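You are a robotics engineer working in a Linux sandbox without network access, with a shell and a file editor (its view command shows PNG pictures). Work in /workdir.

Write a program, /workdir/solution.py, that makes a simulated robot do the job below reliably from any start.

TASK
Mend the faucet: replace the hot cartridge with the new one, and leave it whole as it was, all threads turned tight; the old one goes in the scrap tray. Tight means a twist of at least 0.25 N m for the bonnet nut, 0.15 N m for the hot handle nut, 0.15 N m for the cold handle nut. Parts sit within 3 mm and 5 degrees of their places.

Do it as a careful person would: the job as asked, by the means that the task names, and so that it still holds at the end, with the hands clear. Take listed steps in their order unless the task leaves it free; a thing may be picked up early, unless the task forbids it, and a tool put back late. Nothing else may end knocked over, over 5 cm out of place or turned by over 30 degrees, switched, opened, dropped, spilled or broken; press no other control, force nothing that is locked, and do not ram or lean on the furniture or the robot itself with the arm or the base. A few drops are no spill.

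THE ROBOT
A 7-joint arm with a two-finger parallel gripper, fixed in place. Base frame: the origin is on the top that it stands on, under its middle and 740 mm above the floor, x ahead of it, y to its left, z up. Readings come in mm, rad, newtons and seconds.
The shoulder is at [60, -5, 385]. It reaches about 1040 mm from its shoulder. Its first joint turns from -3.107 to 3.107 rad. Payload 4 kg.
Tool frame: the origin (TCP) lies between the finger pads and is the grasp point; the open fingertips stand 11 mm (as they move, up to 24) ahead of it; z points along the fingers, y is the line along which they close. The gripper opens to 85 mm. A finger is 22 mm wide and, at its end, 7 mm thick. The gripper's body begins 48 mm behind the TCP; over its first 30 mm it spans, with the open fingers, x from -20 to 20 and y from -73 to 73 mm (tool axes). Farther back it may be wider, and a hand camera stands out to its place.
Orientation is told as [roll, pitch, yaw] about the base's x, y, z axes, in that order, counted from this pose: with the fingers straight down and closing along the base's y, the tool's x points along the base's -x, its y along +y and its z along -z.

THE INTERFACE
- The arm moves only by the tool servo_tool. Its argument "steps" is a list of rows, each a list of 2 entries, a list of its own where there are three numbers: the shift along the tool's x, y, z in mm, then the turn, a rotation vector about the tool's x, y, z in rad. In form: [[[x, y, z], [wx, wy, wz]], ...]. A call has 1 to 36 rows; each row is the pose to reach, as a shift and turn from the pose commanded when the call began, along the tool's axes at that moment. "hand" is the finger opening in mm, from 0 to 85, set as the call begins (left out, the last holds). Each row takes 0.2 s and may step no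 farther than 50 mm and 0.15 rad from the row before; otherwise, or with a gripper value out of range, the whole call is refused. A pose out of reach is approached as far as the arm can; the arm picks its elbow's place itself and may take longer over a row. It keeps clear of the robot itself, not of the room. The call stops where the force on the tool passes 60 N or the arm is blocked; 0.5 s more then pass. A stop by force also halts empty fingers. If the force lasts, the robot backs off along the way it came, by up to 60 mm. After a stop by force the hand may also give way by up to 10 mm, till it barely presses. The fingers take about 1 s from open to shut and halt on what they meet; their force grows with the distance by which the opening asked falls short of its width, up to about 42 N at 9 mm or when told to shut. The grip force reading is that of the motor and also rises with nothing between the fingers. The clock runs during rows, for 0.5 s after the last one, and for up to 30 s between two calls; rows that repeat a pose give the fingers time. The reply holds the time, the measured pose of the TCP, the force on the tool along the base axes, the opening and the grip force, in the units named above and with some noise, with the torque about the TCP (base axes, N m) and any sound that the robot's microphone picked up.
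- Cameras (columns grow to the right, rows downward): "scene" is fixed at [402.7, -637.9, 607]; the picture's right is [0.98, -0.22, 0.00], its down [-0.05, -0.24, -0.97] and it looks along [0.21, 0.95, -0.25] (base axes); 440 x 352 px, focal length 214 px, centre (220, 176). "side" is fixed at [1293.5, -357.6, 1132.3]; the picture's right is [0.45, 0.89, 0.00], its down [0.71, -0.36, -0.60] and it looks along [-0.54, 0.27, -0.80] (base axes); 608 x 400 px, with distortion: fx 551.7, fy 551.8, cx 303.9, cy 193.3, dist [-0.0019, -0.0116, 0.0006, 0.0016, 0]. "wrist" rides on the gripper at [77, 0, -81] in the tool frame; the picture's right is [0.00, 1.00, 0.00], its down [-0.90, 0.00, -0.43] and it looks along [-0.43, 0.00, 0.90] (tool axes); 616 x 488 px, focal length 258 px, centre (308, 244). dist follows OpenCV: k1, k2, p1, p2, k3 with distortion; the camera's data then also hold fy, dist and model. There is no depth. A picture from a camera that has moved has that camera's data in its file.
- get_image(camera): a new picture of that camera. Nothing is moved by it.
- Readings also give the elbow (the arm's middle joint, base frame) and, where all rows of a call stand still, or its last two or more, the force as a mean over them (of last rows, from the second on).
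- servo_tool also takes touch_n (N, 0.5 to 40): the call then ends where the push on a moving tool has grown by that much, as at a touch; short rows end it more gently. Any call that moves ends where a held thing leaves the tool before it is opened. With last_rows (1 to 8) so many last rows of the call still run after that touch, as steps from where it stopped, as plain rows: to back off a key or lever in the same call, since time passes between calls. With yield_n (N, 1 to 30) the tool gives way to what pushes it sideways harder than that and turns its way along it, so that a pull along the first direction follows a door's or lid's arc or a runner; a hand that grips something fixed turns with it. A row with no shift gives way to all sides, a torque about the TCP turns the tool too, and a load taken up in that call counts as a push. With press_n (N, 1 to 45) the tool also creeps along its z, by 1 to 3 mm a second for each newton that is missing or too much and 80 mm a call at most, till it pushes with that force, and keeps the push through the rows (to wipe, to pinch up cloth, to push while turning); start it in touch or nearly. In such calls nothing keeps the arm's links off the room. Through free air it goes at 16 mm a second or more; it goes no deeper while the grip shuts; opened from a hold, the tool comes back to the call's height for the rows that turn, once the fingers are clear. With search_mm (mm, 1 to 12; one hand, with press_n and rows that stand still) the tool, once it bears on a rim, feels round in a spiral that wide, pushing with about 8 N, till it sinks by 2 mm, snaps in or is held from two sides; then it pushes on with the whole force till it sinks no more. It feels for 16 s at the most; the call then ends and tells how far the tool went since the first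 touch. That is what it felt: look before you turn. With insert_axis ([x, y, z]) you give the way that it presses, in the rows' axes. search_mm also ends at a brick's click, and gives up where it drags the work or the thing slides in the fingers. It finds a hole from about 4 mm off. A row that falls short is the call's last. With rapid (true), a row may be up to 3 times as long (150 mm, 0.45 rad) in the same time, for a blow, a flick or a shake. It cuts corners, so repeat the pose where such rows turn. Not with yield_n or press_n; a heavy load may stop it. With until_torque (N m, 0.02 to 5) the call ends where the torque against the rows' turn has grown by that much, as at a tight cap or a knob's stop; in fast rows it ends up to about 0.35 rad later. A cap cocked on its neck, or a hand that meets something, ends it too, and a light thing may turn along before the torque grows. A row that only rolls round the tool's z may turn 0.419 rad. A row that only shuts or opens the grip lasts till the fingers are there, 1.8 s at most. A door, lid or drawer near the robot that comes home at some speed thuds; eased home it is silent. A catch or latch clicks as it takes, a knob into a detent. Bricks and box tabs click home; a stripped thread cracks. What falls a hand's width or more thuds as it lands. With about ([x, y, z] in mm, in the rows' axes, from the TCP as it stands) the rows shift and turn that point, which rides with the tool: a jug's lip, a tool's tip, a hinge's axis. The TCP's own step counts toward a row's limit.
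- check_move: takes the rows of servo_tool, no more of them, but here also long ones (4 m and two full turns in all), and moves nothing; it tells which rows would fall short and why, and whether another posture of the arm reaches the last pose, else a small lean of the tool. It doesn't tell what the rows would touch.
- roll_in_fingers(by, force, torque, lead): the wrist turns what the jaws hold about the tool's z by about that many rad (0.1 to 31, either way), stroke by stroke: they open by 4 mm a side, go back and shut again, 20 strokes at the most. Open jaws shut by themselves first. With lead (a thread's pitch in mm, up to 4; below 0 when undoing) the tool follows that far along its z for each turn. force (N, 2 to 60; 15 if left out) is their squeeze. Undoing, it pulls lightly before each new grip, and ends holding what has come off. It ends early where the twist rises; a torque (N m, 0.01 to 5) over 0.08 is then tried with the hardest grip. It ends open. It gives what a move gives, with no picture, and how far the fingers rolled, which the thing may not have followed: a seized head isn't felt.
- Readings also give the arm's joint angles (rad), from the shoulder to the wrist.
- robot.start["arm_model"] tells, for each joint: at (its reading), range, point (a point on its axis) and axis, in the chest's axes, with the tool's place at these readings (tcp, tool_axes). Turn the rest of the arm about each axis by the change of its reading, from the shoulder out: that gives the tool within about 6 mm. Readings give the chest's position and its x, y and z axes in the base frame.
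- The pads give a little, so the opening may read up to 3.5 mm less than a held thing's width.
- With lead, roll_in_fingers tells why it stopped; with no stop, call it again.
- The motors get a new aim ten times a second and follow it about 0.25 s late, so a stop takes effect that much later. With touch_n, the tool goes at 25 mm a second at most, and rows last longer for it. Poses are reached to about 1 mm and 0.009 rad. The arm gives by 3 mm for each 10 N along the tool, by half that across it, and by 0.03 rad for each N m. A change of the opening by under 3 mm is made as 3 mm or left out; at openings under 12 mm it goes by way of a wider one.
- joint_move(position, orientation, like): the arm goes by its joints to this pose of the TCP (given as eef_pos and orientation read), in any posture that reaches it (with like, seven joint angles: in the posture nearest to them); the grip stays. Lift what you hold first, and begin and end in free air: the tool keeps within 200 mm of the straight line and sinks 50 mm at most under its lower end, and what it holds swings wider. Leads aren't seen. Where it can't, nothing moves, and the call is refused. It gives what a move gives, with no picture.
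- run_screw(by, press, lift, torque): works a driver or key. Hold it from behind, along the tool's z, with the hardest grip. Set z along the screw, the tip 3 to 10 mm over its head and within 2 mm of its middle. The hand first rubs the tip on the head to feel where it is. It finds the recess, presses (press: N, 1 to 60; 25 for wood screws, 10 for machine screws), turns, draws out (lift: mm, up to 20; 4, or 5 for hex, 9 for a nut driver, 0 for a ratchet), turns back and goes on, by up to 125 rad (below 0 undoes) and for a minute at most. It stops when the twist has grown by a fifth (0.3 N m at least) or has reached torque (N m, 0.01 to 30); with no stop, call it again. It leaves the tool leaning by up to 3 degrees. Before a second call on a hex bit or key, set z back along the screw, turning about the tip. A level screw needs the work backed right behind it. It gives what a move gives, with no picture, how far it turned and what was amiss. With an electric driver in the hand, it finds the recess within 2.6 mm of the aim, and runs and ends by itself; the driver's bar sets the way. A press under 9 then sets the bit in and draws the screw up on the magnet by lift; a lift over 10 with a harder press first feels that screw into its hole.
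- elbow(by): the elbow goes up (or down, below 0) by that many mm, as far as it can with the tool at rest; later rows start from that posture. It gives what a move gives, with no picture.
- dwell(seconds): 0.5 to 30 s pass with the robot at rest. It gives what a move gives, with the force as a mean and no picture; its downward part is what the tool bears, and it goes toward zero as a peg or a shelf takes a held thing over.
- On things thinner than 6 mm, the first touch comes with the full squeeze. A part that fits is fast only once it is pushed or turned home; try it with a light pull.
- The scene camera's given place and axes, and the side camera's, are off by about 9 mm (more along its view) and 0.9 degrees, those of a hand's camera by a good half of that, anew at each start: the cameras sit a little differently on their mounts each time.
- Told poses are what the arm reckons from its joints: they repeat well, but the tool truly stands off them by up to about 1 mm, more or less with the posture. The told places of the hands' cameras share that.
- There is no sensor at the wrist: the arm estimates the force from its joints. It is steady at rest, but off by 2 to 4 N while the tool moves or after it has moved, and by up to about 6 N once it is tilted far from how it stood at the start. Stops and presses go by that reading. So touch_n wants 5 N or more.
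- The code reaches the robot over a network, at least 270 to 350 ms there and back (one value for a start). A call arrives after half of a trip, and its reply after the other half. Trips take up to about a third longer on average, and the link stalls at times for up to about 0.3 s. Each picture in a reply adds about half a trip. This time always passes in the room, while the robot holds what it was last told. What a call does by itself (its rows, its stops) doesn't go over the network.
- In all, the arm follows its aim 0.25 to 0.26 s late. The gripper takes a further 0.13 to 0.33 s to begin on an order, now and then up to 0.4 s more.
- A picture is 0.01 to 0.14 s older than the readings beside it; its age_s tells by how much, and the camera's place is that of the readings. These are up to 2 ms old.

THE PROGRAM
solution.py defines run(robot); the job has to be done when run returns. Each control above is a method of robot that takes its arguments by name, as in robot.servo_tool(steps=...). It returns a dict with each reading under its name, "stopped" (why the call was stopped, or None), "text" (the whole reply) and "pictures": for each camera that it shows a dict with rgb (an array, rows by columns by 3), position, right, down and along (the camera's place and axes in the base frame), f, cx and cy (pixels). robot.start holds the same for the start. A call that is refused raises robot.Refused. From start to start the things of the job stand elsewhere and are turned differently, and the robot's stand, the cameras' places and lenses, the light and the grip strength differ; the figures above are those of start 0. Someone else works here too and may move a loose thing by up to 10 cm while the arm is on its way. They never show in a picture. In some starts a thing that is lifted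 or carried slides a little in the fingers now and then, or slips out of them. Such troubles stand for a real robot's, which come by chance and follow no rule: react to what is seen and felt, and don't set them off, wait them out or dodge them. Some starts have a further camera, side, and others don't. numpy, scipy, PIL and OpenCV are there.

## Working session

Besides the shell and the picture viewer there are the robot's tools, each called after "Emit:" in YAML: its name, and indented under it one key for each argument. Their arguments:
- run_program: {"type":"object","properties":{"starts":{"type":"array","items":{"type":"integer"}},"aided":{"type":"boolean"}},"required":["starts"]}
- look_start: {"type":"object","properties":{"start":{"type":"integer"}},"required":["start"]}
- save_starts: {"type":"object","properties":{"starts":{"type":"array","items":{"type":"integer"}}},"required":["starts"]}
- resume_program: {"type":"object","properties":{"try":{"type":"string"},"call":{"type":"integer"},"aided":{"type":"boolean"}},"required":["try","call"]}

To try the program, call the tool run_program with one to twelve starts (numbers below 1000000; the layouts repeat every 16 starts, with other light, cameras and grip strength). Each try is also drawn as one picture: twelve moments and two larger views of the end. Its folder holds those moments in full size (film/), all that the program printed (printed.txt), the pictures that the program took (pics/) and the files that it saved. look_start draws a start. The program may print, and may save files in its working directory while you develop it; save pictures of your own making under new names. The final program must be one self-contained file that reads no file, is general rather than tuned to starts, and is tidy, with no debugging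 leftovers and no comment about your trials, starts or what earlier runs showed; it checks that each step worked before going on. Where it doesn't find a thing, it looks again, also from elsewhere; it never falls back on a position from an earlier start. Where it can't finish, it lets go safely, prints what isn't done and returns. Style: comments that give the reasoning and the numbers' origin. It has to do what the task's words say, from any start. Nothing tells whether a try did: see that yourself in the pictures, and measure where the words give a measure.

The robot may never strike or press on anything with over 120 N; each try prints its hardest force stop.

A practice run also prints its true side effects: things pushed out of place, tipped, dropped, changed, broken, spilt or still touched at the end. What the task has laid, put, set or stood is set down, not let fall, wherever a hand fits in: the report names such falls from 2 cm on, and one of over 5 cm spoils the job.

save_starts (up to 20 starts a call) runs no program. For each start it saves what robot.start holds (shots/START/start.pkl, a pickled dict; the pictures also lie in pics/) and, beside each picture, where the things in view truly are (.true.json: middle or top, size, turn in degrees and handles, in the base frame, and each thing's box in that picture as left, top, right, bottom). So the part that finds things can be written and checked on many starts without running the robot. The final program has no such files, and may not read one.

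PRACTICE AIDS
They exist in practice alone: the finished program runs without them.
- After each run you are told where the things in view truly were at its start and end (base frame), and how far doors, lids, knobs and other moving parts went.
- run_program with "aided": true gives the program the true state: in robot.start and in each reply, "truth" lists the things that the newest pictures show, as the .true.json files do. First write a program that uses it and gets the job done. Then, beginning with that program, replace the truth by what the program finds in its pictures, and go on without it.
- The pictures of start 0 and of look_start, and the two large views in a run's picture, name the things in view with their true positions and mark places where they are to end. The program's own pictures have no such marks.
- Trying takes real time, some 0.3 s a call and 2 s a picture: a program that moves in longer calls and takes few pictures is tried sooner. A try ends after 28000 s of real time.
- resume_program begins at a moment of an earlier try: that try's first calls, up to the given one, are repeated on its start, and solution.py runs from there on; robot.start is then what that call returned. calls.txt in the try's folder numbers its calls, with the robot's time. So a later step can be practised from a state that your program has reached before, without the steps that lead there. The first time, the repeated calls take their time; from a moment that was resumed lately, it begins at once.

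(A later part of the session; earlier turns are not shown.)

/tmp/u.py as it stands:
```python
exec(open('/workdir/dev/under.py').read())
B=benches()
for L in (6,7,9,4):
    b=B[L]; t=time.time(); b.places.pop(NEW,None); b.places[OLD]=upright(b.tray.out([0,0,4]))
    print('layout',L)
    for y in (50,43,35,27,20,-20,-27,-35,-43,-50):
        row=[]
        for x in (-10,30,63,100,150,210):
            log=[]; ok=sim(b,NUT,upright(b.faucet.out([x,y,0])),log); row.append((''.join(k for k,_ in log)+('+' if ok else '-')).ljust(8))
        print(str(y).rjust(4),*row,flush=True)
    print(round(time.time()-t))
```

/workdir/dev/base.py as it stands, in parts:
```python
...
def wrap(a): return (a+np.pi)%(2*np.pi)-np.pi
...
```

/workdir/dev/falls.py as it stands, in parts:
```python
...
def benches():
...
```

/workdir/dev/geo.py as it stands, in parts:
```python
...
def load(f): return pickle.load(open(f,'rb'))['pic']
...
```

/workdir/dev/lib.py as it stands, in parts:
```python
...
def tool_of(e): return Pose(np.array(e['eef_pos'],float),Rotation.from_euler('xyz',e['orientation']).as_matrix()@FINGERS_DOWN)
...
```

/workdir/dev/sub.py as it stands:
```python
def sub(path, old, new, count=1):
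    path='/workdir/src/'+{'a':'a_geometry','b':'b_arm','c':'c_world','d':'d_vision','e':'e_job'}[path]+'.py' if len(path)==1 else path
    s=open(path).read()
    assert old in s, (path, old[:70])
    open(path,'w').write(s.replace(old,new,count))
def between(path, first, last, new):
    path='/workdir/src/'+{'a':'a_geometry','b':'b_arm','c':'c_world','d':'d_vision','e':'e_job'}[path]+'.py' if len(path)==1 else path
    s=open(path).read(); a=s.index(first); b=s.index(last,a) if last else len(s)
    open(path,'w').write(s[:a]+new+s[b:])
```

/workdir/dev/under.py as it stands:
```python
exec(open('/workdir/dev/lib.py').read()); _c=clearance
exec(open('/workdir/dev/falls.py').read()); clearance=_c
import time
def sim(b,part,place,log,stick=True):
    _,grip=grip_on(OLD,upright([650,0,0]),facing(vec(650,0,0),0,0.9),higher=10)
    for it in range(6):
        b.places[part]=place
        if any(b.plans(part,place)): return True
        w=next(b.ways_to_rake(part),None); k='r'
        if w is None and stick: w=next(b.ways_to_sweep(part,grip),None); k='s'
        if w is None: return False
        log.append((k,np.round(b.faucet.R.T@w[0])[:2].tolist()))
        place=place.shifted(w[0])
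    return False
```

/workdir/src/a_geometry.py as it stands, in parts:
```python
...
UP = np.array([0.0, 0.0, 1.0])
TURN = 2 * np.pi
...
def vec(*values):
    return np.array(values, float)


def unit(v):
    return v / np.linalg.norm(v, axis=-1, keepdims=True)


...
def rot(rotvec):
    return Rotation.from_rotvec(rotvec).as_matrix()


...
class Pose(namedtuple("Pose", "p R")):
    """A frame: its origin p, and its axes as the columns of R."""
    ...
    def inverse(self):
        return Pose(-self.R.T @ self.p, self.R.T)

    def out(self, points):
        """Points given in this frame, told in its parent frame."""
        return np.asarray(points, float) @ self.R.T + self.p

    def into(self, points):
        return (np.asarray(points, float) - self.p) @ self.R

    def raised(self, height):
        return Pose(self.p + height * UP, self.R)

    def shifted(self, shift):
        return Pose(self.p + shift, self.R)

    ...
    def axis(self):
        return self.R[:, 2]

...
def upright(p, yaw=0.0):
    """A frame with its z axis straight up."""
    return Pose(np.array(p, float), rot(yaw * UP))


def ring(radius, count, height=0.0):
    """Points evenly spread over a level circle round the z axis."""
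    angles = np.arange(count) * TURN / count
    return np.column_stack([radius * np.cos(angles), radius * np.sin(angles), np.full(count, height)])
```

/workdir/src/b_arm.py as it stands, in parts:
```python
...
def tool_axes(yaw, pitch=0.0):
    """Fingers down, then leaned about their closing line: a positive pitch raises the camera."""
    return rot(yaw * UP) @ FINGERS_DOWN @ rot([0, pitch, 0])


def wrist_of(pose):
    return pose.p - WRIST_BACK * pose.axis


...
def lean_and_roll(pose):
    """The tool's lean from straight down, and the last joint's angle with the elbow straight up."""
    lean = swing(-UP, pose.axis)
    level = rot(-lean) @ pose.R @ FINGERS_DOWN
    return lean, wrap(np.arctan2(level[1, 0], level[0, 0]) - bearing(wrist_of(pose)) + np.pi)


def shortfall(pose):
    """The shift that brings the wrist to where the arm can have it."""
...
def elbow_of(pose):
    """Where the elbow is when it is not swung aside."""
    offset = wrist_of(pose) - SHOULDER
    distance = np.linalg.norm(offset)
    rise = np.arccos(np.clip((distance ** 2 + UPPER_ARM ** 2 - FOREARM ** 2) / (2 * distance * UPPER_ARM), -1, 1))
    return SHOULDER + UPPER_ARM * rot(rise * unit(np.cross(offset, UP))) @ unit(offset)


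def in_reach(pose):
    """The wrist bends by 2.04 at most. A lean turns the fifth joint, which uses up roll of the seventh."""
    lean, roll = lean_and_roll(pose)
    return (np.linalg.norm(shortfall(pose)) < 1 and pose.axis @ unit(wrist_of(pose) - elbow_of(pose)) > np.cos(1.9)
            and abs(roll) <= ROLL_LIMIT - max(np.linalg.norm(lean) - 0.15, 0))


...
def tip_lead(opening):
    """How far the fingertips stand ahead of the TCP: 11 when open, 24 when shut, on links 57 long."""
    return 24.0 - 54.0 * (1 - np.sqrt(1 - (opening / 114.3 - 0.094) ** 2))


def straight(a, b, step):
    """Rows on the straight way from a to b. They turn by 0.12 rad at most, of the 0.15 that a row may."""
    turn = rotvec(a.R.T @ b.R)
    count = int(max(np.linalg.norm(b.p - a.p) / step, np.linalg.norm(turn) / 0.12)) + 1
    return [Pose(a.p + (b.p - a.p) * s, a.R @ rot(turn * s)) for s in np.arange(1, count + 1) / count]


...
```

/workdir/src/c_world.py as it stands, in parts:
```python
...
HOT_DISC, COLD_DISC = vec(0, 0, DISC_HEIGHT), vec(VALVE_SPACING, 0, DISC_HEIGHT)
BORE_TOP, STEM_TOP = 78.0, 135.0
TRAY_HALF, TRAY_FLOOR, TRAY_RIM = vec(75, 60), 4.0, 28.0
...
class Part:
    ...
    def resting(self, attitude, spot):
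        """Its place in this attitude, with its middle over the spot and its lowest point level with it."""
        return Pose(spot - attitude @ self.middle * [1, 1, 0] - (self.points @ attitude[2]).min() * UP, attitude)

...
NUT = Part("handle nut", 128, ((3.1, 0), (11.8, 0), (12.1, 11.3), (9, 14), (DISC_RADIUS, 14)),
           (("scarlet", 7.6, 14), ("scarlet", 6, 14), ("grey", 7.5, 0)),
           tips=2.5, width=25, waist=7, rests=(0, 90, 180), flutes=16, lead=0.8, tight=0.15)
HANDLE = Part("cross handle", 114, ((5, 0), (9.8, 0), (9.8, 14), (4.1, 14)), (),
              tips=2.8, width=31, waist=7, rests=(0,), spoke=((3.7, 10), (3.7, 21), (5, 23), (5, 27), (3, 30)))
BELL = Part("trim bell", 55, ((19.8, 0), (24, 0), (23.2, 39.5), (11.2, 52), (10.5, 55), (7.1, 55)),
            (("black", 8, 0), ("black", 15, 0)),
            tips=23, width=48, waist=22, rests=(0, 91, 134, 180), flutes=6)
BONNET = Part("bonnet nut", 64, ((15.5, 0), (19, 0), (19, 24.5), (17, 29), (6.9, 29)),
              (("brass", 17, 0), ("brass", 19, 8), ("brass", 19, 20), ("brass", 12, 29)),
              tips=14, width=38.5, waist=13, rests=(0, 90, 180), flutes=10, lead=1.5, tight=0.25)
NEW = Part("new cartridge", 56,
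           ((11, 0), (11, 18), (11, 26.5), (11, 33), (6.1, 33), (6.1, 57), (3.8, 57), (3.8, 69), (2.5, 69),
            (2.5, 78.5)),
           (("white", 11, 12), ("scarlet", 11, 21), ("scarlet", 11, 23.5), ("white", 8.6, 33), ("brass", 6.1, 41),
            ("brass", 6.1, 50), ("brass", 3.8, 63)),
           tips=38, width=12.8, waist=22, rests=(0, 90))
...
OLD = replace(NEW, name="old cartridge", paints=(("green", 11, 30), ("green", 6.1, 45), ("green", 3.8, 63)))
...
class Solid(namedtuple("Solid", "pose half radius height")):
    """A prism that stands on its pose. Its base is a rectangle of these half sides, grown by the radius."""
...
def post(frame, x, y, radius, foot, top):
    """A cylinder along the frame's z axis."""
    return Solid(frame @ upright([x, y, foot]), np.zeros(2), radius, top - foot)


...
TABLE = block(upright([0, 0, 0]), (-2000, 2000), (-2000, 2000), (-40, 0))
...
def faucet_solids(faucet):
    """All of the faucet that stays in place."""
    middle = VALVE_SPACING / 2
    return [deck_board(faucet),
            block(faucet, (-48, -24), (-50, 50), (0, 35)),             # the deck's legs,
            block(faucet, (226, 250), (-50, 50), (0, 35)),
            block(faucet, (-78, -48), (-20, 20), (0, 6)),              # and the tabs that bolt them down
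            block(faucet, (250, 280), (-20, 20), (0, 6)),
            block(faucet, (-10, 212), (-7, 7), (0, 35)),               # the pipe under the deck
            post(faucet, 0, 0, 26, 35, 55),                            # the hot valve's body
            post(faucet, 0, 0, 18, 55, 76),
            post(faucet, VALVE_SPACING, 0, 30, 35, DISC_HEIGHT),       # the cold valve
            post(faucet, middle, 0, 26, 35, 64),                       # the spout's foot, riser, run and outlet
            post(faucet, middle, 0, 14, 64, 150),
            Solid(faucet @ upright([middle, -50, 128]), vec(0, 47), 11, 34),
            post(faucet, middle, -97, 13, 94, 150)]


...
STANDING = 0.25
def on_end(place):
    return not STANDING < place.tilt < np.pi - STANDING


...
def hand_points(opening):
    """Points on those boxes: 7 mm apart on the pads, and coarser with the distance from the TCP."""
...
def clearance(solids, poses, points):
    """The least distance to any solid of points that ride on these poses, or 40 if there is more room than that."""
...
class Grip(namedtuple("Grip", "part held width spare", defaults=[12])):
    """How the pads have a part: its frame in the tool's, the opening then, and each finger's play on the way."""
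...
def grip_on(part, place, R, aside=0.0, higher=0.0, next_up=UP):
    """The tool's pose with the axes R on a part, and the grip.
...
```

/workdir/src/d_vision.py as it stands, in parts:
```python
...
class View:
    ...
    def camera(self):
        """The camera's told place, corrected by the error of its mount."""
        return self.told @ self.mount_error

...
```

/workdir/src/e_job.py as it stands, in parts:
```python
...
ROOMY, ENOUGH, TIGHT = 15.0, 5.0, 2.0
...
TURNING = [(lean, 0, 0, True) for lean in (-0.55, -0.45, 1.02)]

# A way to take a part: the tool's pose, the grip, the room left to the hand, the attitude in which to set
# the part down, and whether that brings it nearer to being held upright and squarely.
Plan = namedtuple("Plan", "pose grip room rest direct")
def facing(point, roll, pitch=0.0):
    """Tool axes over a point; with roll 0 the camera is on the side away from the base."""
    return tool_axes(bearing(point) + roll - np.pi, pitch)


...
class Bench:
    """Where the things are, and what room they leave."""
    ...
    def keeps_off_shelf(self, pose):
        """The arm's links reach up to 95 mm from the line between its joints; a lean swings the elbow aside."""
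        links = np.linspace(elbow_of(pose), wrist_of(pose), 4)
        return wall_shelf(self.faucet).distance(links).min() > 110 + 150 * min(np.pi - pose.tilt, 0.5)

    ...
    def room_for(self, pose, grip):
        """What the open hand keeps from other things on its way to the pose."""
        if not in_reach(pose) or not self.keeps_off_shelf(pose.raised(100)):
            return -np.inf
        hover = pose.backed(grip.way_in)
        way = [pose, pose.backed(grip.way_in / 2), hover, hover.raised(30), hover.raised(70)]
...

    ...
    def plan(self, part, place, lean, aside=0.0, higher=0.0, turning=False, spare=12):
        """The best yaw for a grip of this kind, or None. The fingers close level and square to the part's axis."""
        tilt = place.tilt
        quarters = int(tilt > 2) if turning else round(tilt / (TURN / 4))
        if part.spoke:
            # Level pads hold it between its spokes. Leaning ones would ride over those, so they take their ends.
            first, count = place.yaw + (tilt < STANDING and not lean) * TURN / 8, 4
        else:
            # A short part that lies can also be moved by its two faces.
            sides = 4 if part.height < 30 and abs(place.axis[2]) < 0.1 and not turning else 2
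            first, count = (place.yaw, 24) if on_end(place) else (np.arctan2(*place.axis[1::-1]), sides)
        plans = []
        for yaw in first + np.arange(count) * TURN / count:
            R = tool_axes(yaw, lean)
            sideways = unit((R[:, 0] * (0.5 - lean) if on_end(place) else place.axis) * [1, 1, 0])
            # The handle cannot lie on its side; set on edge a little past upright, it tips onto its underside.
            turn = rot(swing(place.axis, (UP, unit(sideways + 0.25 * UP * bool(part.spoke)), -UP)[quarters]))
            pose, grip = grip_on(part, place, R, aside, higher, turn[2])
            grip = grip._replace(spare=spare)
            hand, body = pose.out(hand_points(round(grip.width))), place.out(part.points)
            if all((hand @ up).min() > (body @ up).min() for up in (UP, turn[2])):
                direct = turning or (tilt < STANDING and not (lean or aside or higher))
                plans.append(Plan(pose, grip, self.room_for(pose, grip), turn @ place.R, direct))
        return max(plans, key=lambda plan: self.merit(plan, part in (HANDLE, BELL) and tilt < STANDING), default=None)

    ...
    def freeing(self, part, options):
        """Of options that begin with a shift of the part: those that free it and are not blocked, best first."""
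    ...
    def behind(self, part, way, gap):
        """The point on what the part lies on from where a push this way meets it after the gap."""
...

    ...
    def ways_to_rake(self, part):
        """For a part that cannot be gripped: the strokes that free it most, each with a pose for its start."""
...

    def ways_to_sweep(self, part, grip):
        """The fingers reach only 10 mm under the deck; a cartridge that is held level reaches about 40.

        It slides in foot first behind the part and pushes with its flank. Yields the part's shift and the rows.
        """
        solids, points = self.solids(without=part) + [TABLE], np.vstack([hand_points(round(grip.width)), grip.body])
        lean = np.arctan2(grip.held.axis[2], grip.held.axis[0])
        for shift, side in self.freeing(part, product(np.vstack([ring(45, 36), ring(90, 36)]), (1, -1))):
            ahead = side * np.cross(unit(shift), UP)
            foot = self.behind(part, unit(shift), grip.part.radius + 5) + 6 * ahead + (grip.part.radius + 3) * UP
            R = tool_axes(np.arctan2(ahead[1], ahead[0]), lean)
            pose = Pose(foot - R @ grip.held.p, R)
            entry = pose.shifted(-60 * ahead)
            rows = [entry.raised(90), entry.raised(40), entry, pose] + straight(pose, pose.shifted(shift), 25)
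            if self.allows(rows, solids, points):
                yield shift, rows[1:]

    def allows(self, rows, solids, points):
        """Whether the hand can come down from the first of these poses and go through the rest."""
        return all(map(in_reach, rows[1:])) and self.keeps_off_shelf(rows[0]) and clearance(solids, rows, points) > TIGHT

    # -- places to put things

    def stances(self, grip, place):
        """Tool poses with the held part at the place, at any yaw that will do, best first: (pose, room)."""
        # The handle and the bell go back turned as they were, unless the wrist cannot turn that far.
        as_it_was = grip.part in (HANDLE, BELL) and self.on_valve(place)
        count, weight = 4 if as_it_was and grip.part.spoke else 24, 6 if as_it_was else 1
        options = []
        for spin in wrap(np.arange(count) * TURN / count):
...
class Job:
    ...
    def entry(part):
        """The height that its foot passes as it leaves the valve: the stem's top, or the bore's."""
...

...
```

```bash
cd /workdir; cat > /tmp/u2.py <<'E'
exec(open('/workdir/dev/under.py').read())
B=benches()
_,grip=grip_on(OLD,upright([650,0,0]),facing(vec(650,0,0),0,0.9),higher=10)
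print(grip.held.p,grip.held.axis)
for i,b in enumerate(B): print(i,np.round(b.faucet.p[:2]),round(b.faucet.yaw,2),b.leaflet and (np.round(b.faucet.into(b.leaflet.p)[:2]),round(wrap(b.leaflet.yaw-b.faucet.yaw),2)))
for L,x,y in ((6,63,43),(7,100,43),(6,63,-43)):
    b=B[L]; b.places.pop(NEW,None); b.places[OLD]=upright(b.tray.out([0,0,4])); part=NUT; b.places[NUT]=upright(b.faucet.out([x,y,0]))
    print(L,x,y,{p.name:np.round(b.faucet.into(q.p)[:2]).tolist() for p,q in b.places.items()})
    solids, points = b.solids(without=part) + [TABLE], np.vstack([hand_points(round(grip.width)), grip.body])
    lean = np.arctan2(grip.held.axis[2], grip.held.axis[0])
    for shift, side in b.freeing(part, product(ring(45, 36), (1, -1))):
        ahead = side * np.cross(unit(shift), UP)
        if ahead[1]*y>-0.7*abs(y): continue
        foot = b.behind(part, unit(shift), grip.part.radius + 5) + 6 * ahead + (grip.part.radius + 3) * UP
        R = tool_axes(np.arctan2(ahead[1], ahead[0]), lean)
        pose = Pose(foot - R @ grip.held.p, R); entry = pose.shifted(-60 * ahead)
        rows = [entry.raised(90), entry.raised(40), entry, pose] + straight(pose, pose.shifted(shift), 25)
        cs=[clearance([s],rows,points) for s in solids]
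        print(np.round(shift[:2]),[int(in_reach(r)) for r in rows],round(lean_and_roll(pose)[1],2),round(np.linalg.norm(shortfall(pose))),round(np.arccos(pose.axis @ unit(wrist_of(pose) - elbow_of(pose))),2),b.keeps_off_shelf(rows[0]),[(i,round(c,1)) for i,c in enumerate(cs) if c<2])
E
python3 /tmp/u2.py
```

```text
[-4.72708461e+01  1.26217745e-29  5.55030991e+01] [ 0.78332691  0.         -0.62160997]
0 [449.  40.] 0.0 (array([-53., 243.]), np.float64(0.27))
1 [ 448. -110.] -0.0 (array([ 49., 262.]), np.float64(0.32))
2 [399.  41.] 0.0 (array([-82., 246.]), np.float64(0.0))
3 [399.  40.] 0.0 (array([-62., 272.]), np.float64(0.19))
4 [ 679. -310.] 2.36 (array([ 82., 322.]), np.float64(-0.08))
5 [350. -11.] -0.0 (array([ -7., 273.]), np.float64(0.28))
6 [350.  40.] -0.0 (array([112., 260.]), np.float64(0.35))
7 [ 349. -110.] 0.0 (array([ 35., 137.]), np.float64(0.24))
8 [400. -11.] -0.0 (array([ 27., 233.]), np.float64(0.25))
9 [395. 169.] 0.79 (array([ 74., 146.]), np.float64(-0.0))
10 [299. -10.] 0.0 (array([ 23., 260.]), np.float64(-0.02))
11 [325. 310.] 0.78 (array([-146.,  197.]), np.float64(-0.25))
12 [449.  40.] -0.0 (array([ 32., 181.]), np.float64(0.09))
13 [499. -60.] 0.0 (array([-31., 246.]), np.float64(0.11))
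14 [399. -59.] 0.0 (array([ 11., 229.]), np.float64(-0.33))
15 [399. -11.] -0.0 (array([ 31., 153.]), np.float64(0.14))
6 63 43 {'old cartridge': [365.0, 109.0], 'handle nut': [63.0, 43.0], 'cross handle': [-70.0, 117.0], 'trim bell': [65.0, 163.0], 'bonnet nut': [5.0, -108.0]}
[34. 29.] [1, 1, 1, 1, 1, 1] 1.26 0 0.63 False [(0, np.float64(0.9)), (1, np.float64(1.6)), (14, np.float64(-17.5)), (15, np.float64(-14.5)), (26, np.float64(-6.4)), (27, np.float64(-0.3)), (28, np.float64(0.4))]
[-34.  29.] [1, 1, 1, 1, 1, 1] 0.42 0 1.33 True [(1, np.float64(1.6)), (27, np.float64(-4.4)), (28, np.float64(-3.6))]
[39. 22.] [1, 1, 1, 1, 1, 1] 1.12 0 0.65 False [(14, np.float64(-29.9)), (15, np.float64(-34.2)), (26, np.float64(-0.0)), (27, np.float64(-9.7)), (28, np.float64(-6.2)), (29, np.float64(0.3))]
[-39.  23.] [1, 1, 1, 1, 1, 1] 0.52 0 1.26 True [(27, np.float64(-9.7)), (28, np.float64(-6.2)), (29, np.float64(0.3))]
[42. 15.] [1, 1, 1, 1, 1, 1] 0.99 0 0.72 False [(14, np.float64(-29.9)), (15, np.float64(-39.6)), (27, np.float64(-4.4)), (28, np.float64(-5.8)), (29, np.float64(0.3))]
[-42.  15.] [1, 1, 1, 1, 1, 1] 0.63 0 1.18 True [(14, np.float64(-2.7)), (15, np.float64(1.4)), (27, np.float64(-4.3)), (28, np.float64(-5.8)), (29, np.float64(0.3))]
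[44.  8.] [1, 1, 1, 1, 1, 1] 0.88 0 0.81 True [(14, np.float64(-29.9)), (15, np.float64(-43.9)), (27, np.float64(-3.2)), (28, np.float64(-5.8)), (29, np.float64(0.3))]
[-44.   8.] [1, 1, 1, 1, 1, 1] 0.73 0 1.09 True [(14, np.float64(-29.0)), (15, np.float64(-16.8)), (27, np.float64(-2.3)), (28, np.float64(-5.8)), (29, np.float64(-0.3))]
7 100 43 {'old cartridge': [369.0, 122.0], 'handle nut': [100.0, 43.0], 'cross handle': [-37.0, -101.0], 'trim bell': [125.0, 108.0], 'bonnet nut': [216.0, 108.0]}
[-34.  29.] [1, 1, 1, 1, 1, 1] 0.68 0 1.23 True [(1, np.float64(1.6)), (14, np.float64(-29.8)), (15, np.float64(-19.2)), (27, np.float64(-18.9)), (28, np.float64(-5.8)), (29, np.float64(-0.4)), (30, np.float64(-10.8)), (31, np.float64(-1.5))]
[-39.  23.] [1, 1, 1, 1, 1, 1] 0.79 0 1.13 True [(14, np.float64(-29.8)), (15, np.float64(-37.8)), (27, np.float64(-18.9)), (28, np.float64(-5.8)), (29, np.float64(-0.4)), (30, np.float64(0.3)), (31, np.float64(0.3))]
[39. 22.] [1, 1, 1, 1, 1, 1] 1.55 0 0.73 False [(14, np.float64(-30.0)), (15, np.float64(-59.8)), (27, np.float64(-6.4)), (28, np.float64(-2.1))]
[34. 29.] [0, 0, 1, 1, 1, 1] 1.76 0 0.91 False [(1, np.float64(1.6)), (14, np.float64(-29.9)), (15, np.float64(-59.0))]
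[-42.  15.] [1, 1, 1, 1, 1, 1] 0.9 0 1.02 True [(14, np.float64(-30.0)), (15, np.float64(-44.3)), (27, np.float64(-18.8)), (28, np.float64(-5.8)), (29, np.float64(-0.4))]
[42. 15.] [1, 1, 1, 1, 1, 1] 1.38 0 0.66 False [(14, np.float64(-30.0)), (15, np.float64(-59.8)), (27, np.float64(-15.2)), (28, np.float64(-5.8)), (29, np.float64(-0.4))]
[-44.   8.] [1, 1, 1, 1, 1, 1] 1.02 0 0.92 False [(14, np.float64(-30.0)), (15, np.float64(-57.3)), (27, np.float64(-18.9)), (28, np.float64(-5.9)), (29, np.float64(-1.0))]
[44.  8.] [1, 1, 1, 1, 1, 1] 1.22 0 0.67 False [(14, np.float64(-30.0)), (15, np.float64(-59.8)), (27, np.float64(-18.7)), (28, np.float64(-5.8)), (29, np.float64(-0.4))]
6 63 -43 {'old cartridge': [365.0, 109.0], 'handle nut': [63.0, -43.0], 'cross handle': [-70.0, 117.0], 'trim bell': [65.0, 163.0], 'bonnet nut': [5.0, -108.0]}
[-34. -29.] [1, 1, 1, 1, 1, 1] -0.55 0 1.21 True [(1, np.float64(1.6)), (13, np.float64(-3.1))]
[ 34. -29.] [1, 1, 1, 1, 1, 1] -1.43 0 0.74 True [(1, np.float64(1.6)), (30, np.float64(-4.7)), (31, np.float64(-1.4))]
[-39. -23.] [1, 1, 1, 1, 1, 1] -0.65 0 1.13 True [(13, np.float64(-3.1))]
[ 39. -22.] [1, 1, 1, 1, 1, 1] -1.28 0 0.64 True [(30, np.float64(-11.7)), (31, np.float64(-1.5))]
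[-42. -15.] [1, 1, 1, 1, 1, 1] -0.75 0 1.04 True [(13, np.float64(-4.8))]
[ 42. -15.] [1, 1, 1, 1, 1, 1] -1.14 0 0.63 True [(30, np.float64(-11.7)), (31, np.float64(-1.5))]
[-44.  -8.] [1, 1, 1, 1, 1, 1] -0.86 0 0.95 True [(13, np.float64(-7.2))]
[44. -8.] [1, 1, 1, 1, 1, 1] -1.01 0 0.68 True [(30, np.float64(-10.5)), (31, np.float64(-1.5))]
```

```bash
cd /workdir; python3 - <<'E'
exec(open('/workdir/dev/sub.py').read())
between('e','''    def ways_to_sweep(self, part, grip):''','''    # -- places to put things''','''    def stick_plans(self, cartridge):
        """Ways to lay a cartridge down; once it lies, to take it by the shank with its foot away from the camera."""
        place = self.places[cartridge]
        if on_end(place):
            plans = (self.plan(cartridge, place, *kind) for kind in TURNING[::-1])
        else:
            pose = Pose(place.out(55 * UP) + (tip_lead(0) - 4) * UP, tool_axes(np.arctan2(*-place.axis[1::-1])))
            grip = Grip(cartridge, pose.inverse() @ place, cartridge.width)
            plans = [Plan(pose, grip, self.room_for(pose, grip), place.R, False)]
        return (plan for plan in plans if plan and plan.room >= ENOUGH)

    def ways_to_sweep(self, part, grip):
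        """The fingers hardly reach under the deck, but a cartridge that is held level does, by up to 40 mm.

        It slides in foot first behind the part and pushes with its flank. Yields the part's shift and the rows.
        At 17.5 mm its axis is midway between table and deck, and the knuckles just pass over the deck.
        """
        solids, points = self.solids(without=part), np.vstack([hand_points(round(grip.width)), grip.body])
        shifts = np.vstack([ring(length, 48) for length in (30, 60, 100)])
        for shift, side in self.freeing(part, product(shifts, (1, -1))):
            ahead = side * np.cross(unit(shift), UP)
            R = tool_axes(np.arctan2(ahead[1], ahead[0]))
            foot = self.behind(part, unit(shift), grip.part.radius + 4) + 5 * ahead + 17.5 * UP
            pose = Pose(foot - R @ grip.held.p, R)
            entry = pose.shifted(-40 * ahead)
            rows = [entry.raised(90), entry.raised(40), entry, pose] + straight(pose, pose.shifted(shift), 25)
            if self.allows(rows, solids, points):
                yield shift, rows[1:]

    def allows(self, rows, solids, points):
        """Whether the hand can come down from the first of these poses and go through the rest."""
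        reached = all(map(in_reach, rows[1:])) and self.keeps_off_shelf(rows[0])
        return reached and clearance(solids, rows, points) > TIGHT

''')
sub('e','quarters = int(tilt > 2) if turning','quarters = int(not STANDING < tilt < 2) if turning')
sub('/workdir/dev/under.py','''    _,grip=grip_on(OLD,upright([650,0,0]),facing(vec(650,0,0),0,0.9),higher=10)
''','''    c=Bench(upright([300,500,0])); c.places={OLD:OLD.resting(rot([0,np.pi/2,0]),vec(500,0,0))}; grip=next(c.stick_plans(OLD)).grip
''')
sub('/workdir/dev/under.py','''        if any(b.plans(part,place)): return True
        w=next(b.ways_to_rake(part),None); k='r\'''','''        deep=QUICK and abs(b.faucet.into(place.out(part.middle))[1])<44
        if not deep and any(b.plans(part,place)): return True
        w=None if deep else next(b.ways_to_rake(part),None); k='r\'''')
sub('/workdir/dev/under.py','import time','import time; QUICK=True')
E
sed -i 's/for L in (6,7,9,4):/for L in map(int,sys.argv[1:]):/' /tmp/u.py; (timeout 550 python3 /tmp/u.py 6 9 > /tmp/o1 2>&1 & timeout 550 python3 /tmp/u.py 7 4 > /tmp/o2 2>&1; wait); cat /tmp/o1 /tmp/o2
```

```text
layout 6
  50 -        s+       +        s+       +        -       
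  43 -        s+       s+       s+       s+       -       
  35 -        s+       s+       s+       s+       -       
  27 -        ss+      ss+      s-       ss+      -       
  20 -        -        -        -        -        -       
 -20 -        -        -        -        -        -       
 -27 -        -        -        -        -        -       
 -35 -        -        -        -        -        -       
 -43 -        -        -        -        -        -       
 -50 -        -        -        -        -        -       
108
layout 9
  50 -        +        +        -        -        -       
  43 -        -        -        -        -        -       
  35 -        -        -        -        -        -       
  27 -        -        -        -        -        -       
  20 -        -        -        -        -        -       
 -20 -        -        -        -        -        -       
 -27 -        -        -        -        -        -       
 -35 -        -        -        -        -        -       
 -43 -        s-       -        -        -        -       
 -50 -        s-       -        -        -        -       
164
layout 7
  50 -        +        -        -        -        -       
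  43 -        -        -        -        -        -       
  35 -        -        -        -        -        -       
  27 -        -        -        -        -        -       
  20 -        -        -        -        -        -       
 -20 -        -        -        -        -        -       
 -27 -        -        -        -        -        -       
 -35 -        -        -        -        -        -       
 -43 -        -        -        -        -        -       
 -50 -        -        -        -        -        -       
117
layout 4
  50 -        +        +        +        +        -       
  43 -        s+       -        -        -        -       
  35 -        ss+      -        -        -        -       
  27 -        s-       -        -        -        -       
  20 -        -        -        -        -        -       
 -20 -        -        -        -        -        -       
 -27 -        -        -        -        -        -       
 -35 -        -        -        -        -        -       
 -43 -        -        -        -        -        -       
 -50 -        -        -        -        -        -       
119
```

```bash
cd /workdir; cat > /tmp/u3.py <<'E'
exec(open('/workdir/dev/under.py').read())
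B=benches()
c=Bench(upright([300,500,0])); c.places={OLD:OLD.resting(rot([0,np.pi/2,0]),vec(500,0,0))}; grip=next(c.stick_plans(OLD)).grip
for L in map(int,sys.argv[1:]):
    b=B[L]; t=time.time(); b.places={}
    print('layout',L)
    for y in (58,50,43,35,27,-27,-35,-43,-50,-58):
        row=[]
        for x in (-10,10,30,63,100,150,190,210):
            b.places[NUT]=upright(b.faucet.out([x,y,0])); w=next(b.ways_to_sweep(NUT,grip),None)
            row.append((str(round(abs((b.faucet.R.T@w[0])[1]))) if w else '-').rjust(4))
        print(str(y).rjust(4),*row,flush=True)
    print(round(time.time()-t))
E
(timeout 550 python3 /tmp/u3.py 6 9 > /tmp/o1 2>&1 & timeout 550 python3 /tmp/u3.py 7 4 > /tmp/o2 2>&1; wait); cat /tmp/o1 /tmp/o2
```

```text
layout 6
  58   36   36   61   61   61   50   38   37
  50    -   30   50   50   50   50   30    -
  43    -    -   38   38   38   38   12    -
  35    -    -   26   26   26   26    -    -
  27    -    -   13   13   13   13    -    -
 -27    -    -    -    -    -    -    -    -
 -35    -    -    -    -    -    -    -    -
 -43    -    -   11    -    -    -    -    -
 -50    -    -   15    -    -    -    -    -
 -58    -    -   18    -    -    -   12    -
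50
layout 9
  58    -    -    -    -    -    -    -    -
  50    -    -    -    -    -    -    -    -
  43    -    -    -    -    -    -    -    -
  35    -    -    -    -    -    -    -    -
  27    -    -    -    -    -    -    -    -
 -27    -    -    -    -    -    -    -    -
 -35    -    -    -    -    -    -    -    -
 -43    -    -   11    -    -    -    -    -
 -50    -    -   15    -    -    -    -    -
 -58    -    -   18    -    -    -   11    -
66
layout 7
  58    -    -   18   18   15   30    -    -
  50    -    -    -   15    -   23    -    -
  43    -    -    -    -    -   23    -    -
  35    -    -    -    -    -   16    -    -
  27    -    -    -    -    -    -    -    -
 -27    -    -    -    -    -    -    -    -
 -35    -    -    -    -    -    -    -    -
 -43    -    -   11    -    -    -    -    -
 -50    -    -   15    -    -    -    -    -
 -58    -    -   18    -    -    -   11    -
61
layout 4
  58   18   18   61   61   61   50   61   61
  50    -   30   50   50   50   50   50    -
  43    -    -   38   38   38   38   11    -
  35    -    -   26   26   26   26    -    -
  27    -    -   13   13   13   13    -    -
 -27    -    -    -    -    -    -    -    -
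 -35    -    -    -    -    -    -    -    -
 -43    -    -    -    -    -    -    -    -
 -50    -    -    -    -    -    -    -    -
 -58    -    -    -    -    -    -   11    -
43
```

```bash
cd /workdir; dev/py <<'E'
for f in sorted(glob.glob('/workdir/runs/*/log.pkl')):
    try: d=pickle.load(open(f,'rb'))
    except Exception as e: print(f,'bad'); continue
    if 'faucet' not in d: continue
    F=Pose(*d['faucet']); log=d['log']; prev=None
    for i,e in enumerate(log):
        if 'left the tool' in (e.get('text') or '') and prev is not None and prev.get('truth'):
            tips=tool_of(prev).out([0,0,20])
            t=min(prev['truth'],key=lambda t:np.linalg.norm(np.array(t.get('centre',[9e3]*3))-tips)); name=t['name']
            fin=None
            for g in log[i+1:i+14]:
                c=[u for u in g.get('truth') or [] if u['name']==name and 'centre' in u and np.linalg.norm(F.into(u['centre'])[:2]-[202,0])>10]
                if c: fin=c[0]
            print(f[14:-8],e['n'],name,e['stack'][2:6],'from',np.round(F.into(t['centre'])),'to',np.round(F.into(tool_of(e).out([0,0,20]))),'rest',fin and (np.round(F.into(fin['centre'])),fin.get('tilt')))
        if 'eef_pos' in e: prev=e
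E
```

```text
018_start10 328 trim bell ['glide', '<lambda>', 'carry', 'pick_up'] from [-25. 191.  28.] to [-25. 191.  79.] rest (array([-28., 186.,  28.]), 0)
018_start4 149 bonnet nut ['glide', 'travel', '<lambda>', 'carry'] from [ -1.   0. 161.] to [201. 131. 139.] rest None
020_start5 153 cross handle ['feel', 'set_down', 'park', 'take_off'] from [ 95. 132.  24.] to [ 98. 133.  18.] rest (array([ 98., 134.,   7.]), 0)
022_start10 134 bonnet nut ['glide', 'lift_off', 'take', 'take_off'] from [-0. -1. 90.] to [ -0.  -0. 166.] rest (array([-0., -0., 84.]), 0)
022_start4 146 hot handle nut ['glide', 'travel', 'look_from', 'over_tray'] from [  4. 118.   7.] to [ -8.  -2. 233.] rest (array([  4., 118.,   7.]), 0)
028_start20 87 cross handle ['glide', 'travel', 'set_down', 'park'] from [ -0.  -0. 156.] to [ 95. 117. 183.] rest (array([319.,  99.,   7.]), 0)
028_start20 261 bonnet nut ['glide', 'travel', 'put_on', 'put_on'] from [ 35. 190.  78.] to [ 34. 191. 133.] rest (array([ 18., 189.,  15.]), 0)
028_start20 442 cross handle ['glide', 'travel', 'put_on', 'put_on'] from [283. 140.  70.] to [160.  90. 189.] rest (array([276., 203.,   7.]), 0)
030_start49 84 hot handle nut ['glide', 'travel', 'set_down', 'park'] from [  6. 116. 187.] to [  6. 116.  99.] rest (array([-20., 127.,   7.]), 0)
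030_start49 155 trim bell ['glide', 'travel', 'set_down', 'park'] from [ 66. 116. 190.] to [ 65. 115.  99.] rest (array([ 10., 214.,  24.]), 90)
030_start51 270 trim bell ['glide', 'travel', 'put_on', 'put_on'] from [ 95. 131.  91.] to [ 95. 131. 176.] rest (array([-49., 183.,  24.]), 90)
030_start54 90 cross handle ['feel', 'set_down', 'park', 'park'] from [-70. 116.  42.] to [-70. 117.  22.] rest (array([-70., 116.,   7.]), 0)
034_start61 322 cross handle ['glide', 'travel', 'put_on', 'put_on'] from [-100.  104.   70.] to [-48.  60. 172.] rest (array([-110.,   18.,    7.]), 0)
035_start4 88 hot handle nut ['glide', 'travel', 'set_down', 'park'] from [  4. 118. 134.] to [  5. 116.  46.] rest (array([  6., 118.,   7.]), 0)
035_start4 493 cross handle ['glide', 'lift_off', 'take', 'take_squarely'] from [-236.    9.   35.] to [-242.    3.   71.] rest (array([-258.,  -17.,    7.]), 180)
037_start105 243 new cartridge ['glide', 'lift_off', 'take', 'take_squarely'] from [62. 58. 40.] to [68. 87. 73.] rest (array([62., 58., 40.]), 0)
037_start105 279 new cartridge ['glide', 'lift_off', 'take', 'take_squarely'] from [62. 58. 40.] to [58. 82. 60.] rest (array([62., 58., 40.]), 0)
037_start105 317 new cartridge ['glide', 'lift_off', 'take', 'take_squarely'] from [61. 59. 40.] to [67. 87. 72.] rest (array([61., 59., 40.]), 0)
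037_start107 193 new cartridge ['glide', 'lift_off', 'take', 'take_squarely'] from [ 69. -79.  40.] to [ 53. -95.  92.] rest (array([  33., -107.,   40.]), 0)
```

```bash
cd /workdir; cp dev/src_v6/e_job.py src/e_job.py; python3 - <<'E'
exec(open('/workdir/dev/sub.py').read())
sub('e','''    # -- places to put things''','''    def stick_plans(self, cartridge, place):
        """Ways to lay a cartridge down; once it lies, to take it by the shank with its foot away from the camera."""
        if on_end(place):
            plans = (self.plan(cartridge, place, *kind) for kind in TURNING[::-1])
        else:
            pose = Pose(place.out(STICK * UP) + (tip_lead(0) - 4) * UP, tool_axes(np.arctan2(*-place.axis[1::-1])))
            grip = Grip(cartridge, pose.inverse() @ place, cartridge.width)
            plans = [Plan(pose, grip, self.room_for(pose, grip), place.R, False)]
        return (plan for plan in plans if plan and plan.room >= ENOUGH)

    def way_to_sweep(self, part, grip):
        """Rows that swing a level cartridge in under the deck behind the part, along with it and out; or None.

        The hand hugs the board's edge, its knuckles just above it. The more the foot leads, the more the part is
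        pushed outward, but the less deep the foot gets.
        """
        def pose_at(x, slant):
            standoff = 14 * np.cos(slant) + (20 + grip.width / 2) * abs(np.sin(slant)) + 3.5
            foot = self.faucet.out([x, side * (DECK_HALF + standoff - STICK * np.cos(slant)), 17.5])
            R = tool_axes(self.faucet.yaw - side * (TURN / 4 - slant))
            return Pose(foot - R @ grip.held.p, R)

        xs, ys, _ = self.faucet.into(self.places[part].out(part.points)).T
        side, solids = np.sign(ys.mean()), self.solids(without=part)
        points = np.vstack([hand_points(round(grip.width)), grip.body])
        for length, way in product((140, 110, 80, 55, 35), (1, -1)):
            start = (way * xs).min() - grip.part.radius - 4
            stages = np.vstack([np.linspace((start, -1.1), (start, 0.1), 8),
                                np.linspace((start, 0.1), (start + length, 0.6), 10),
                                np.linspace((start + length, 0.6), (start + length + 10, 1.1), 4)])
            rows = [pose_at(*way * stage) for stage in stages]
            rows = [rows[0].raised(45)] + rows + [rows[-1].raised(45)]
            above = [rows[0].raised(50), rows[-1].raised(50)]
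            if (all(map(in_reach, rows)) and all(map(self.keeps_off_shelf, above))
                    and clearance(solids, rows + above, points) > TIGHT):
                return rows
        return None

    # -- places to put things''')
sub('e','quarters = int(tilt > 2) if turning','quarters = int(not STANDING < tilt < 2) if turning')
sub('e','''
# A way to take a part''','''# The fingers hardly reach under the deck. A cartridge does, when it is held level this far from its foot.
STICK = 57.0

# A way to take a part''')
sub('c','BORE_TOP, STEM_TOP = 78.0, 135.0','BORE_TOP, STEM_TOP, DECK_HALF = 78.0, 135.0, 50.0')
E
cat > /tmp/u3.py <<'E'
exec(open('/workdir/dev/under.py').read())
B=benches()
c=Bench(upright([300,500,0])); c.places={}; grip=next(c.stick_plans(OLD,OLD.resting(rot([0,np.pi/2,0]),vec(500,0,0)))).grip
for L in map(int,sys.argv[2:]):
    b=B[L]; t=time.time(); b.places={} if sys.argv[1]=='bare' else {p:b.places[p] for p in (HANDLE,BELL,BONNET)}
    print('layout',L)
    for y in (43,-43):
        row=[]
        for x in (-10,10,20,30,45,63,80,100,120,150,170,180,190,210):
            b.places[NUT]=upright(b.faucet.out([x,y,0])); w=b.way_to_sweep(NUT,grip)
            row.append((str(round((b.faucet.R.T@(w[-1].out(grip.held.p)-w[0].out(grip.held.p)))[0])) if w else '-').rjust(4))
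        print(str(y).rjust(4),*row,flush=True)
E
(timeout 550 python3 /tmp/u3.py bare 6 9 7 4 10 12 15 11 > /tmp/o1 2>&1 & timeout 550 python3 /tmp/u3.py full 6 9 7 4 10 12 15 11 > /tmp/o2 2>&1; wait); cat /tmp/o1 /tmp/o2
```

```text
layout 6
  43    -    -    -    -    -    -    -    -    -    -    -    -    -    -
 -43    -    -    -    -    -    -    -    -    -    -    -    -    -    -
layout 9
  43    -    -    -    -    -    -    -    -    -    -    -    -    -    -
 -43    -    -    -    -    -    -    -    -    -    -    -    -    -    -
layout 7
  43    -    -    -    -    -    -    -    -    -    -    -    -    -    -
 -43    -    -    -    -    -    -    -    -    -    -    -    -    -    -
layout 4
  43    -    -    -    -    -    -    -    -    -    -    -    -    -    -
 -43    -    -    -    -    -    -    -    -    -    -    -    -    -    -
layout 10
  43    -    -    -    -    -    -    -    -    -    -    -    -    -    -
 -43    -    -    -    -    -    -    -    -    -    -    -    -    -    -
layout 12
  43    -    -    -    -    -    -    -    -    -    -    -    -    -    -
 -43    -    -    -    -    -    -    -    -    -    -    -    -    -    -
layout 15
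  43    -    -    -    -    -    -    -    -    -    -    -    -    -    -
 -43    -    -    -    -    -    -    -    -    -    -    -    -    -    -
layout 11
  43    -    -    -    -    -    -    -    -    -    -    -    -    -    -
 -43    -    -    -    -    -    -    -    -    -    -    -    -    -    -
layout 6
  43    -    -    -    -    -    -    -    -    -    -    -    -    -    -
 -43    -    -    -    -    -    -    -    -    -    -    -    -    -    -
layout 9
  43    -    -    -    -    -    -    -    -    -    -    -    -    -    -
 -43    -    -    -    -    -    -    -    -    -    -    -    -    -    -
layout 7
  43    -    -    -    -    -    -    -    -    -    -    -    -    -    -
 -43    -    -    -    -    -    -    -    -    -    -    -    -    -    -
layout 4
  43    -    -    -    -    -    -    -    -    -    -    -    -    -    -
 -43    -    -    -    -    -    -    -    -    -    -    -    -    -    -
layout 10
  43    -    -    -    -    -    -    -    -    -    -    -    -    -    -
 -43    -    -    -    -    -    -    -    -    -    -    -    -    -    -
layout 12
  43    -    -    -    -    -    -    -    -    -    -    -    -    -    -
 -43    -    -    -    -    -    -    -    -    -    -    -    -    -    -
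layout 15
  43    -    -    -    -    -    -    -    -    -    -    -    -    -    -
 -43    -    -    -    -    -    -    -    -    -    -    -    -    -    -
layout 11
  43    -    -    -    -    -    -    -    -    -    -    -    -    -    -
 -43    -    -    -    -    -    -    -    -    -    -    -    -    -    -
```

```bash
cd /workdir; sed -i 's/(start, -1.1)/(start, -1.25)/; s/length + 10, 1.1)/length + 10, 1.25)/' src/e_job.py; (timeout 550 python3 /tmp/u3.py bare 6 9 7 4 10 12 15 11 > /tmp/o1 2>&1 & timeout 550 python3 /tmp/u3.py full 6 9 7 4 10 12 15 11 > /tmp/o2 2>&1; wait); paste /tmp/o1 /tmp/o2
```

```text
layout 6	layout 6
  43    -  -45  120  120   90   90    -    -    -    -    -    -    -    -	  43    -  -45  120  120   90   90    -    -    -    -    -    -    -    -
 -43    -    -    -    -    -    -    -    -    -    -    -    -    -    -	 -43    -    -    -    -    -    -    -    -    -    -    -    -    -    -
layout 9	layout 9
  43    -    -    -    -    -    -    -    -    -    -    -    -    -    -	  43    -    -    -    -    -    -    -    -    -    -    -    -    -    -
 -43    -    -    -    -    -    -    -    -    -    -    -    -    -    -	 -43    -    -    -    -    -    -    -    -    -    -    -    -    -    -
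layout 7	layout 7
  43    -    -    -    -    -    -    -    -    -    -    -    -    -    -	  43    -    -    -    -    -    -    -    -    -    -    -    -    -    -
 -43    -    -    -    -    -    -    -    -    -    -    -    -    -    -	 -43    -    -    -    -    -    -    -    -    -    -    -    -    -    -
layout 4	layout 4
  43    -    -    -    -    -    -    -    -    -    -    -    -    -    -	  43    -    -    -    -    -    -    -    -    -    -    -    -    -    -
 -43    -    -    -    -    -    -    -    -    -    -    -    -    -    -	 -43    -    -    -    -    -    -    -    -    -    -    -    -    -    -
layout 10	layout 10
  43    -    -    -    -    -    -    -    -    -    -    -    -    -    -	  43    -    -    -    -    -    -    -    -    -    -    -    -    -    -
 -43    -    -    -    -    -    -    -    -    -    -    -    -    -    -	 -43    -    -    -    -    -    -    -    -    -    -    -    -    -    -
layout 12	layout 12
  43    -    -    -    -    -    -    -    -    -    -    -    -    -    -	  43    -    -    -    -    -    -    -    -    -    -    -    -    -    -
 -43    -    -    -    -    -    -    -    -    -    -    -    -    -    -	 -43    -    -    -    -    -    -    -    -    -    -    -    -    -    -
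layout 15	layout 15
  43    -    -    -    -    -    -    -    -    -    -    -    -    -    -	  43    -    -    -    -    -    -    -    -    -    -    -    -    -    -
 -43    -    -    -    -    -    -    -    -    -    -    -    -    -    -	 -43    -    -    -    -    -    -    -    -    -    -    -    -    -    -
layout 11	layout 11
  43    -    -    -    -    -    -    -    -    -    -    -    -    -    -	  43    -    -    -    -    -    -    -    -    -    -    -    -    -    -
 -43    -    -    -    -    -    -    -    -    -    -    -    -    -    -	 -43    -    -    -    -    -    -    -    -    -    -    -    -    -    -
```

```bash
cd /workdir; cat > /tmp/u4.py <<'E'
exec(open('/workdir/dev/under.py').read())
B=benches()
c=Bench(upright([300,500,0])); c.places={}; grip=next(c.stick_plans(OLD,OLD.resting(rot([0,np.pi/2,0]),vec(500,0,0)))).grip
b=B[12]; b.places={NUT:upright(b.faucet.out([100,43,0]))}
_in=in_reach
def in_reach(p):
    r=_in(p)
    if not r: print('unreach',round(lean_and_roll(p)[1],2),end=' ')
    return True
def clearance(solids,rows,points):
    print([(i,k,round(float(_c([s],[r],points)),1)) for i,s in enumerate(solids) for k,r in enumerate(rows) if _c([s],[r],points)<=2]); return _c(solids,rows,points)
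b.way_to_sweep(NUT,grip)
E
python3 /tmp/u4.py
```

```text
unreach 2.6 unreach 2.6 [(12, 3, 0.7), (12, 4, 1.4), (12, 7, 1.5), (12, 14, -1.6)]
unreach 2.56 unreach 2.56 [(2, 20, 1.1), (12, 3, 1.3), (12, 7, 1.7), (12, 13, 1.1), (12, 14, -0.3)]
unreach 2.59 unreach 2.59 [(12, 3, 0.7), (12, 4, 1.4), (12, 7, 1.5), (12, 15, -2.7)]
unreach 2.56 unreach 2.56 [(12, 3, 1.3), (12, 7, 1.7), (12, 14, 1.0), (12, 15, -2.5)]
unreach 2.58 unreach 2.58 [(11, 22, 1.2), (11, 23, 1.2), (12, 3, 0.7), (12, 4, 1.4), (12, 7, 1.5), (12, 16, -0.2), (12, 17, -2.7)]
unreach 2.56 unreach 2.56 [(12, 3, 1.3), (12, 7, 1.7), (12, 16, -1.5), (12, 17, -2.1)]
unreach 2.57 unreach 2.57 [(12, 3, 0.7), (12, 4, 1.4), (12, 7, 1.5), (12, 20, -0.2)]
unreach 2.56 unreach 2.56 [(12, 3, 1.3), (12, 7, 1.7), (12, 18, 1.9), (12, 19, 1.9), (12, 20, -0.4)]
unreach 2.55 unreach 2.55 [(12, 3, 0.7), (12, 4, 1.4), (12, 7, 1.5)]
unreach 2.56 unreach 2.56 [(12, 3, 1.3), (12, 7, 1.7)]
```

```bash
cd /workdir; python3 - <<'E'
exec(open('/workdir/dev/sub.py').read())
between('e','''        def pose_at(x, slant):''','''            above = [rows[0]''','''        def pose_at(x, slant, gap):
            standoff = 14 * np.cos(slant) + (20 + grip.width / 2) * abs(np.sin(slant)) + gap
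            foot = self.faucet.out([way * x, side * (DECK_HALF + standoff - STICK * np.cos(slant)), 17.5])
            R = tool_axes(self.faucet.yaw - side * (TURN / 4 - way * slant))
            return Pose(foot - R @ grip.held.p, R)

        xs, ys, _ = self.faucet.into(self.places[part].out(part.points)).T
        side, solids = np.sign(ys.mean()), self.solids(without=part)
        points = np.vstack([hand_points(round(grip.width)), grip.body])
        for length, way in product((140, 110, 80, 55, 35), (1, -1)):
            x = (way * xs).min() - grip.part.radius - 4
            stages = [(x, -0.9, 19), (x, -0.6, 3.5), (x, 0.1, 3.5), (x + length, 0.6, 3.5), (x + length + 15, 0.9, 19)]
            rows = [pose_at(*stage) for a, b in zip(stages, stages[1:]) for stage in np.linspace(a, b, 7)]
            rows = [rows[0].raised(45)] + rows + [rows[-1].raised(45)]
''')
sub('c','''post(faucet, middle, 0, 14, 64, 150),
            Solid(faucet @ upright([middle, -50, 128]), vec(0, 47), 11, 34),''','''post(faucet, middle, 0, 14, 64, 156),
            Solid(faucet @ upright([middle, -54, 128]), vec(0, 43), 11, 34),''')
E
(timeout 550 python3 /tmp/u3.py bare 6 9 7 4 10 12 15 11 > /tmp/o1 2>&1 & timeout 550 python3 /tmp/u3.py full 6 9 7 4 10 12 15 11 > /tmp/o2 2>&1; wait); paste /tmp/o1 /tmp/o2
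```

```text
layout 6	layout 6
  43    -  -50  155  155  155  155  155  125  125    -    -    -    -    -	  43    -  -50  155  155  155  155  155  125  125    -    -    -    -    -
 -43    -    -    -    -    -    -    -    -    -    -    -    -    -    -	 -43    -    -    -    -    -    -    -    -    -    -    -    -    -    -
layout 9	layout 9
  43    -    -    -    -    -    -    -    -    -    -    -    -    -    -	  43    -    -    -    -    -    -    -    -    -    -    -    -    -    -
 -43    -    -    -    -    -    -    -    -    -    -    -    -    -    -	 -43    -    -    -    -    -    -    -    -    -    -    -    -    -    -
layout 7	layout 7
  43    -    -    -    -    -  155  155  125  125    -    -    -    -    -	  43    -    -    -    -    -    -    -    -    -    -    -    -    -    -
 -43    -    -    -    -    -    -    -    -    -    -    -    -    -    -	 -43    -    -    -    -    -    -    -    -    -    -    -    -    -    -
layout 4	layout 4
  43    -    -    -    -    -    -    -    -    -    -    -    -    -    -	  43    -    -    -    -    -    -    -    -    -    -    -    -    -    -
 -43    -    -    -    -    -    -    -    -    -    -    -    -    -    -	 -43    -    -    -    -    -    -    -    -    -    -    -    -    -    -
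layout 10	layout 10
  43    -  -50  -70  155  155  155  155  125  125    -    -    -    -    -	  43    -  -50  -70  -70    -    -    -    -    -    -    -    -    -    -
 -43    -    -    -    -    -    -    -    -    -    -    -    -    -    -	 -43    -    -    -    -    -    -    -    -    -    -    -    -    -    -
layout 12	layout 12
  43    -  -50  155  155  155  155  155  125  125    -    -    -    -    -	  43    -    -    -    -    -    -    -    -    -    -    -    -    -    -
 -43    -    -    -    -    -    -    -    -    -    -    -    -    -    -	 -43    -    -    -    -    -    -    -    -    -    -    -    -    -    -
layout 15	layout 15
  43    -  -50  155  155  155  155  155  125  125    -    -    -    -    -	  43    -    -    -    -    -    -    -  125  125    -    -    -    -    -
 -43    -    -    -    -    -    -    -    -    -    -    -    -    -    -	 -43    -    -    -    -    -    -    -    -    -    -    -    -    -    -
layout 11	layout 11
  43    -  -50  155  155  155  155  155  125  125    -    -    -    -    -	  43    -    -    -    -    -    -  -70  -95    -    -    -    -    -    -
 -43    -    -    -    -    -    -    -    -    -    -    -    -    -    -	 -43    -    -    -    -    -    -    -    -    -    -    -    -    -    -
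```

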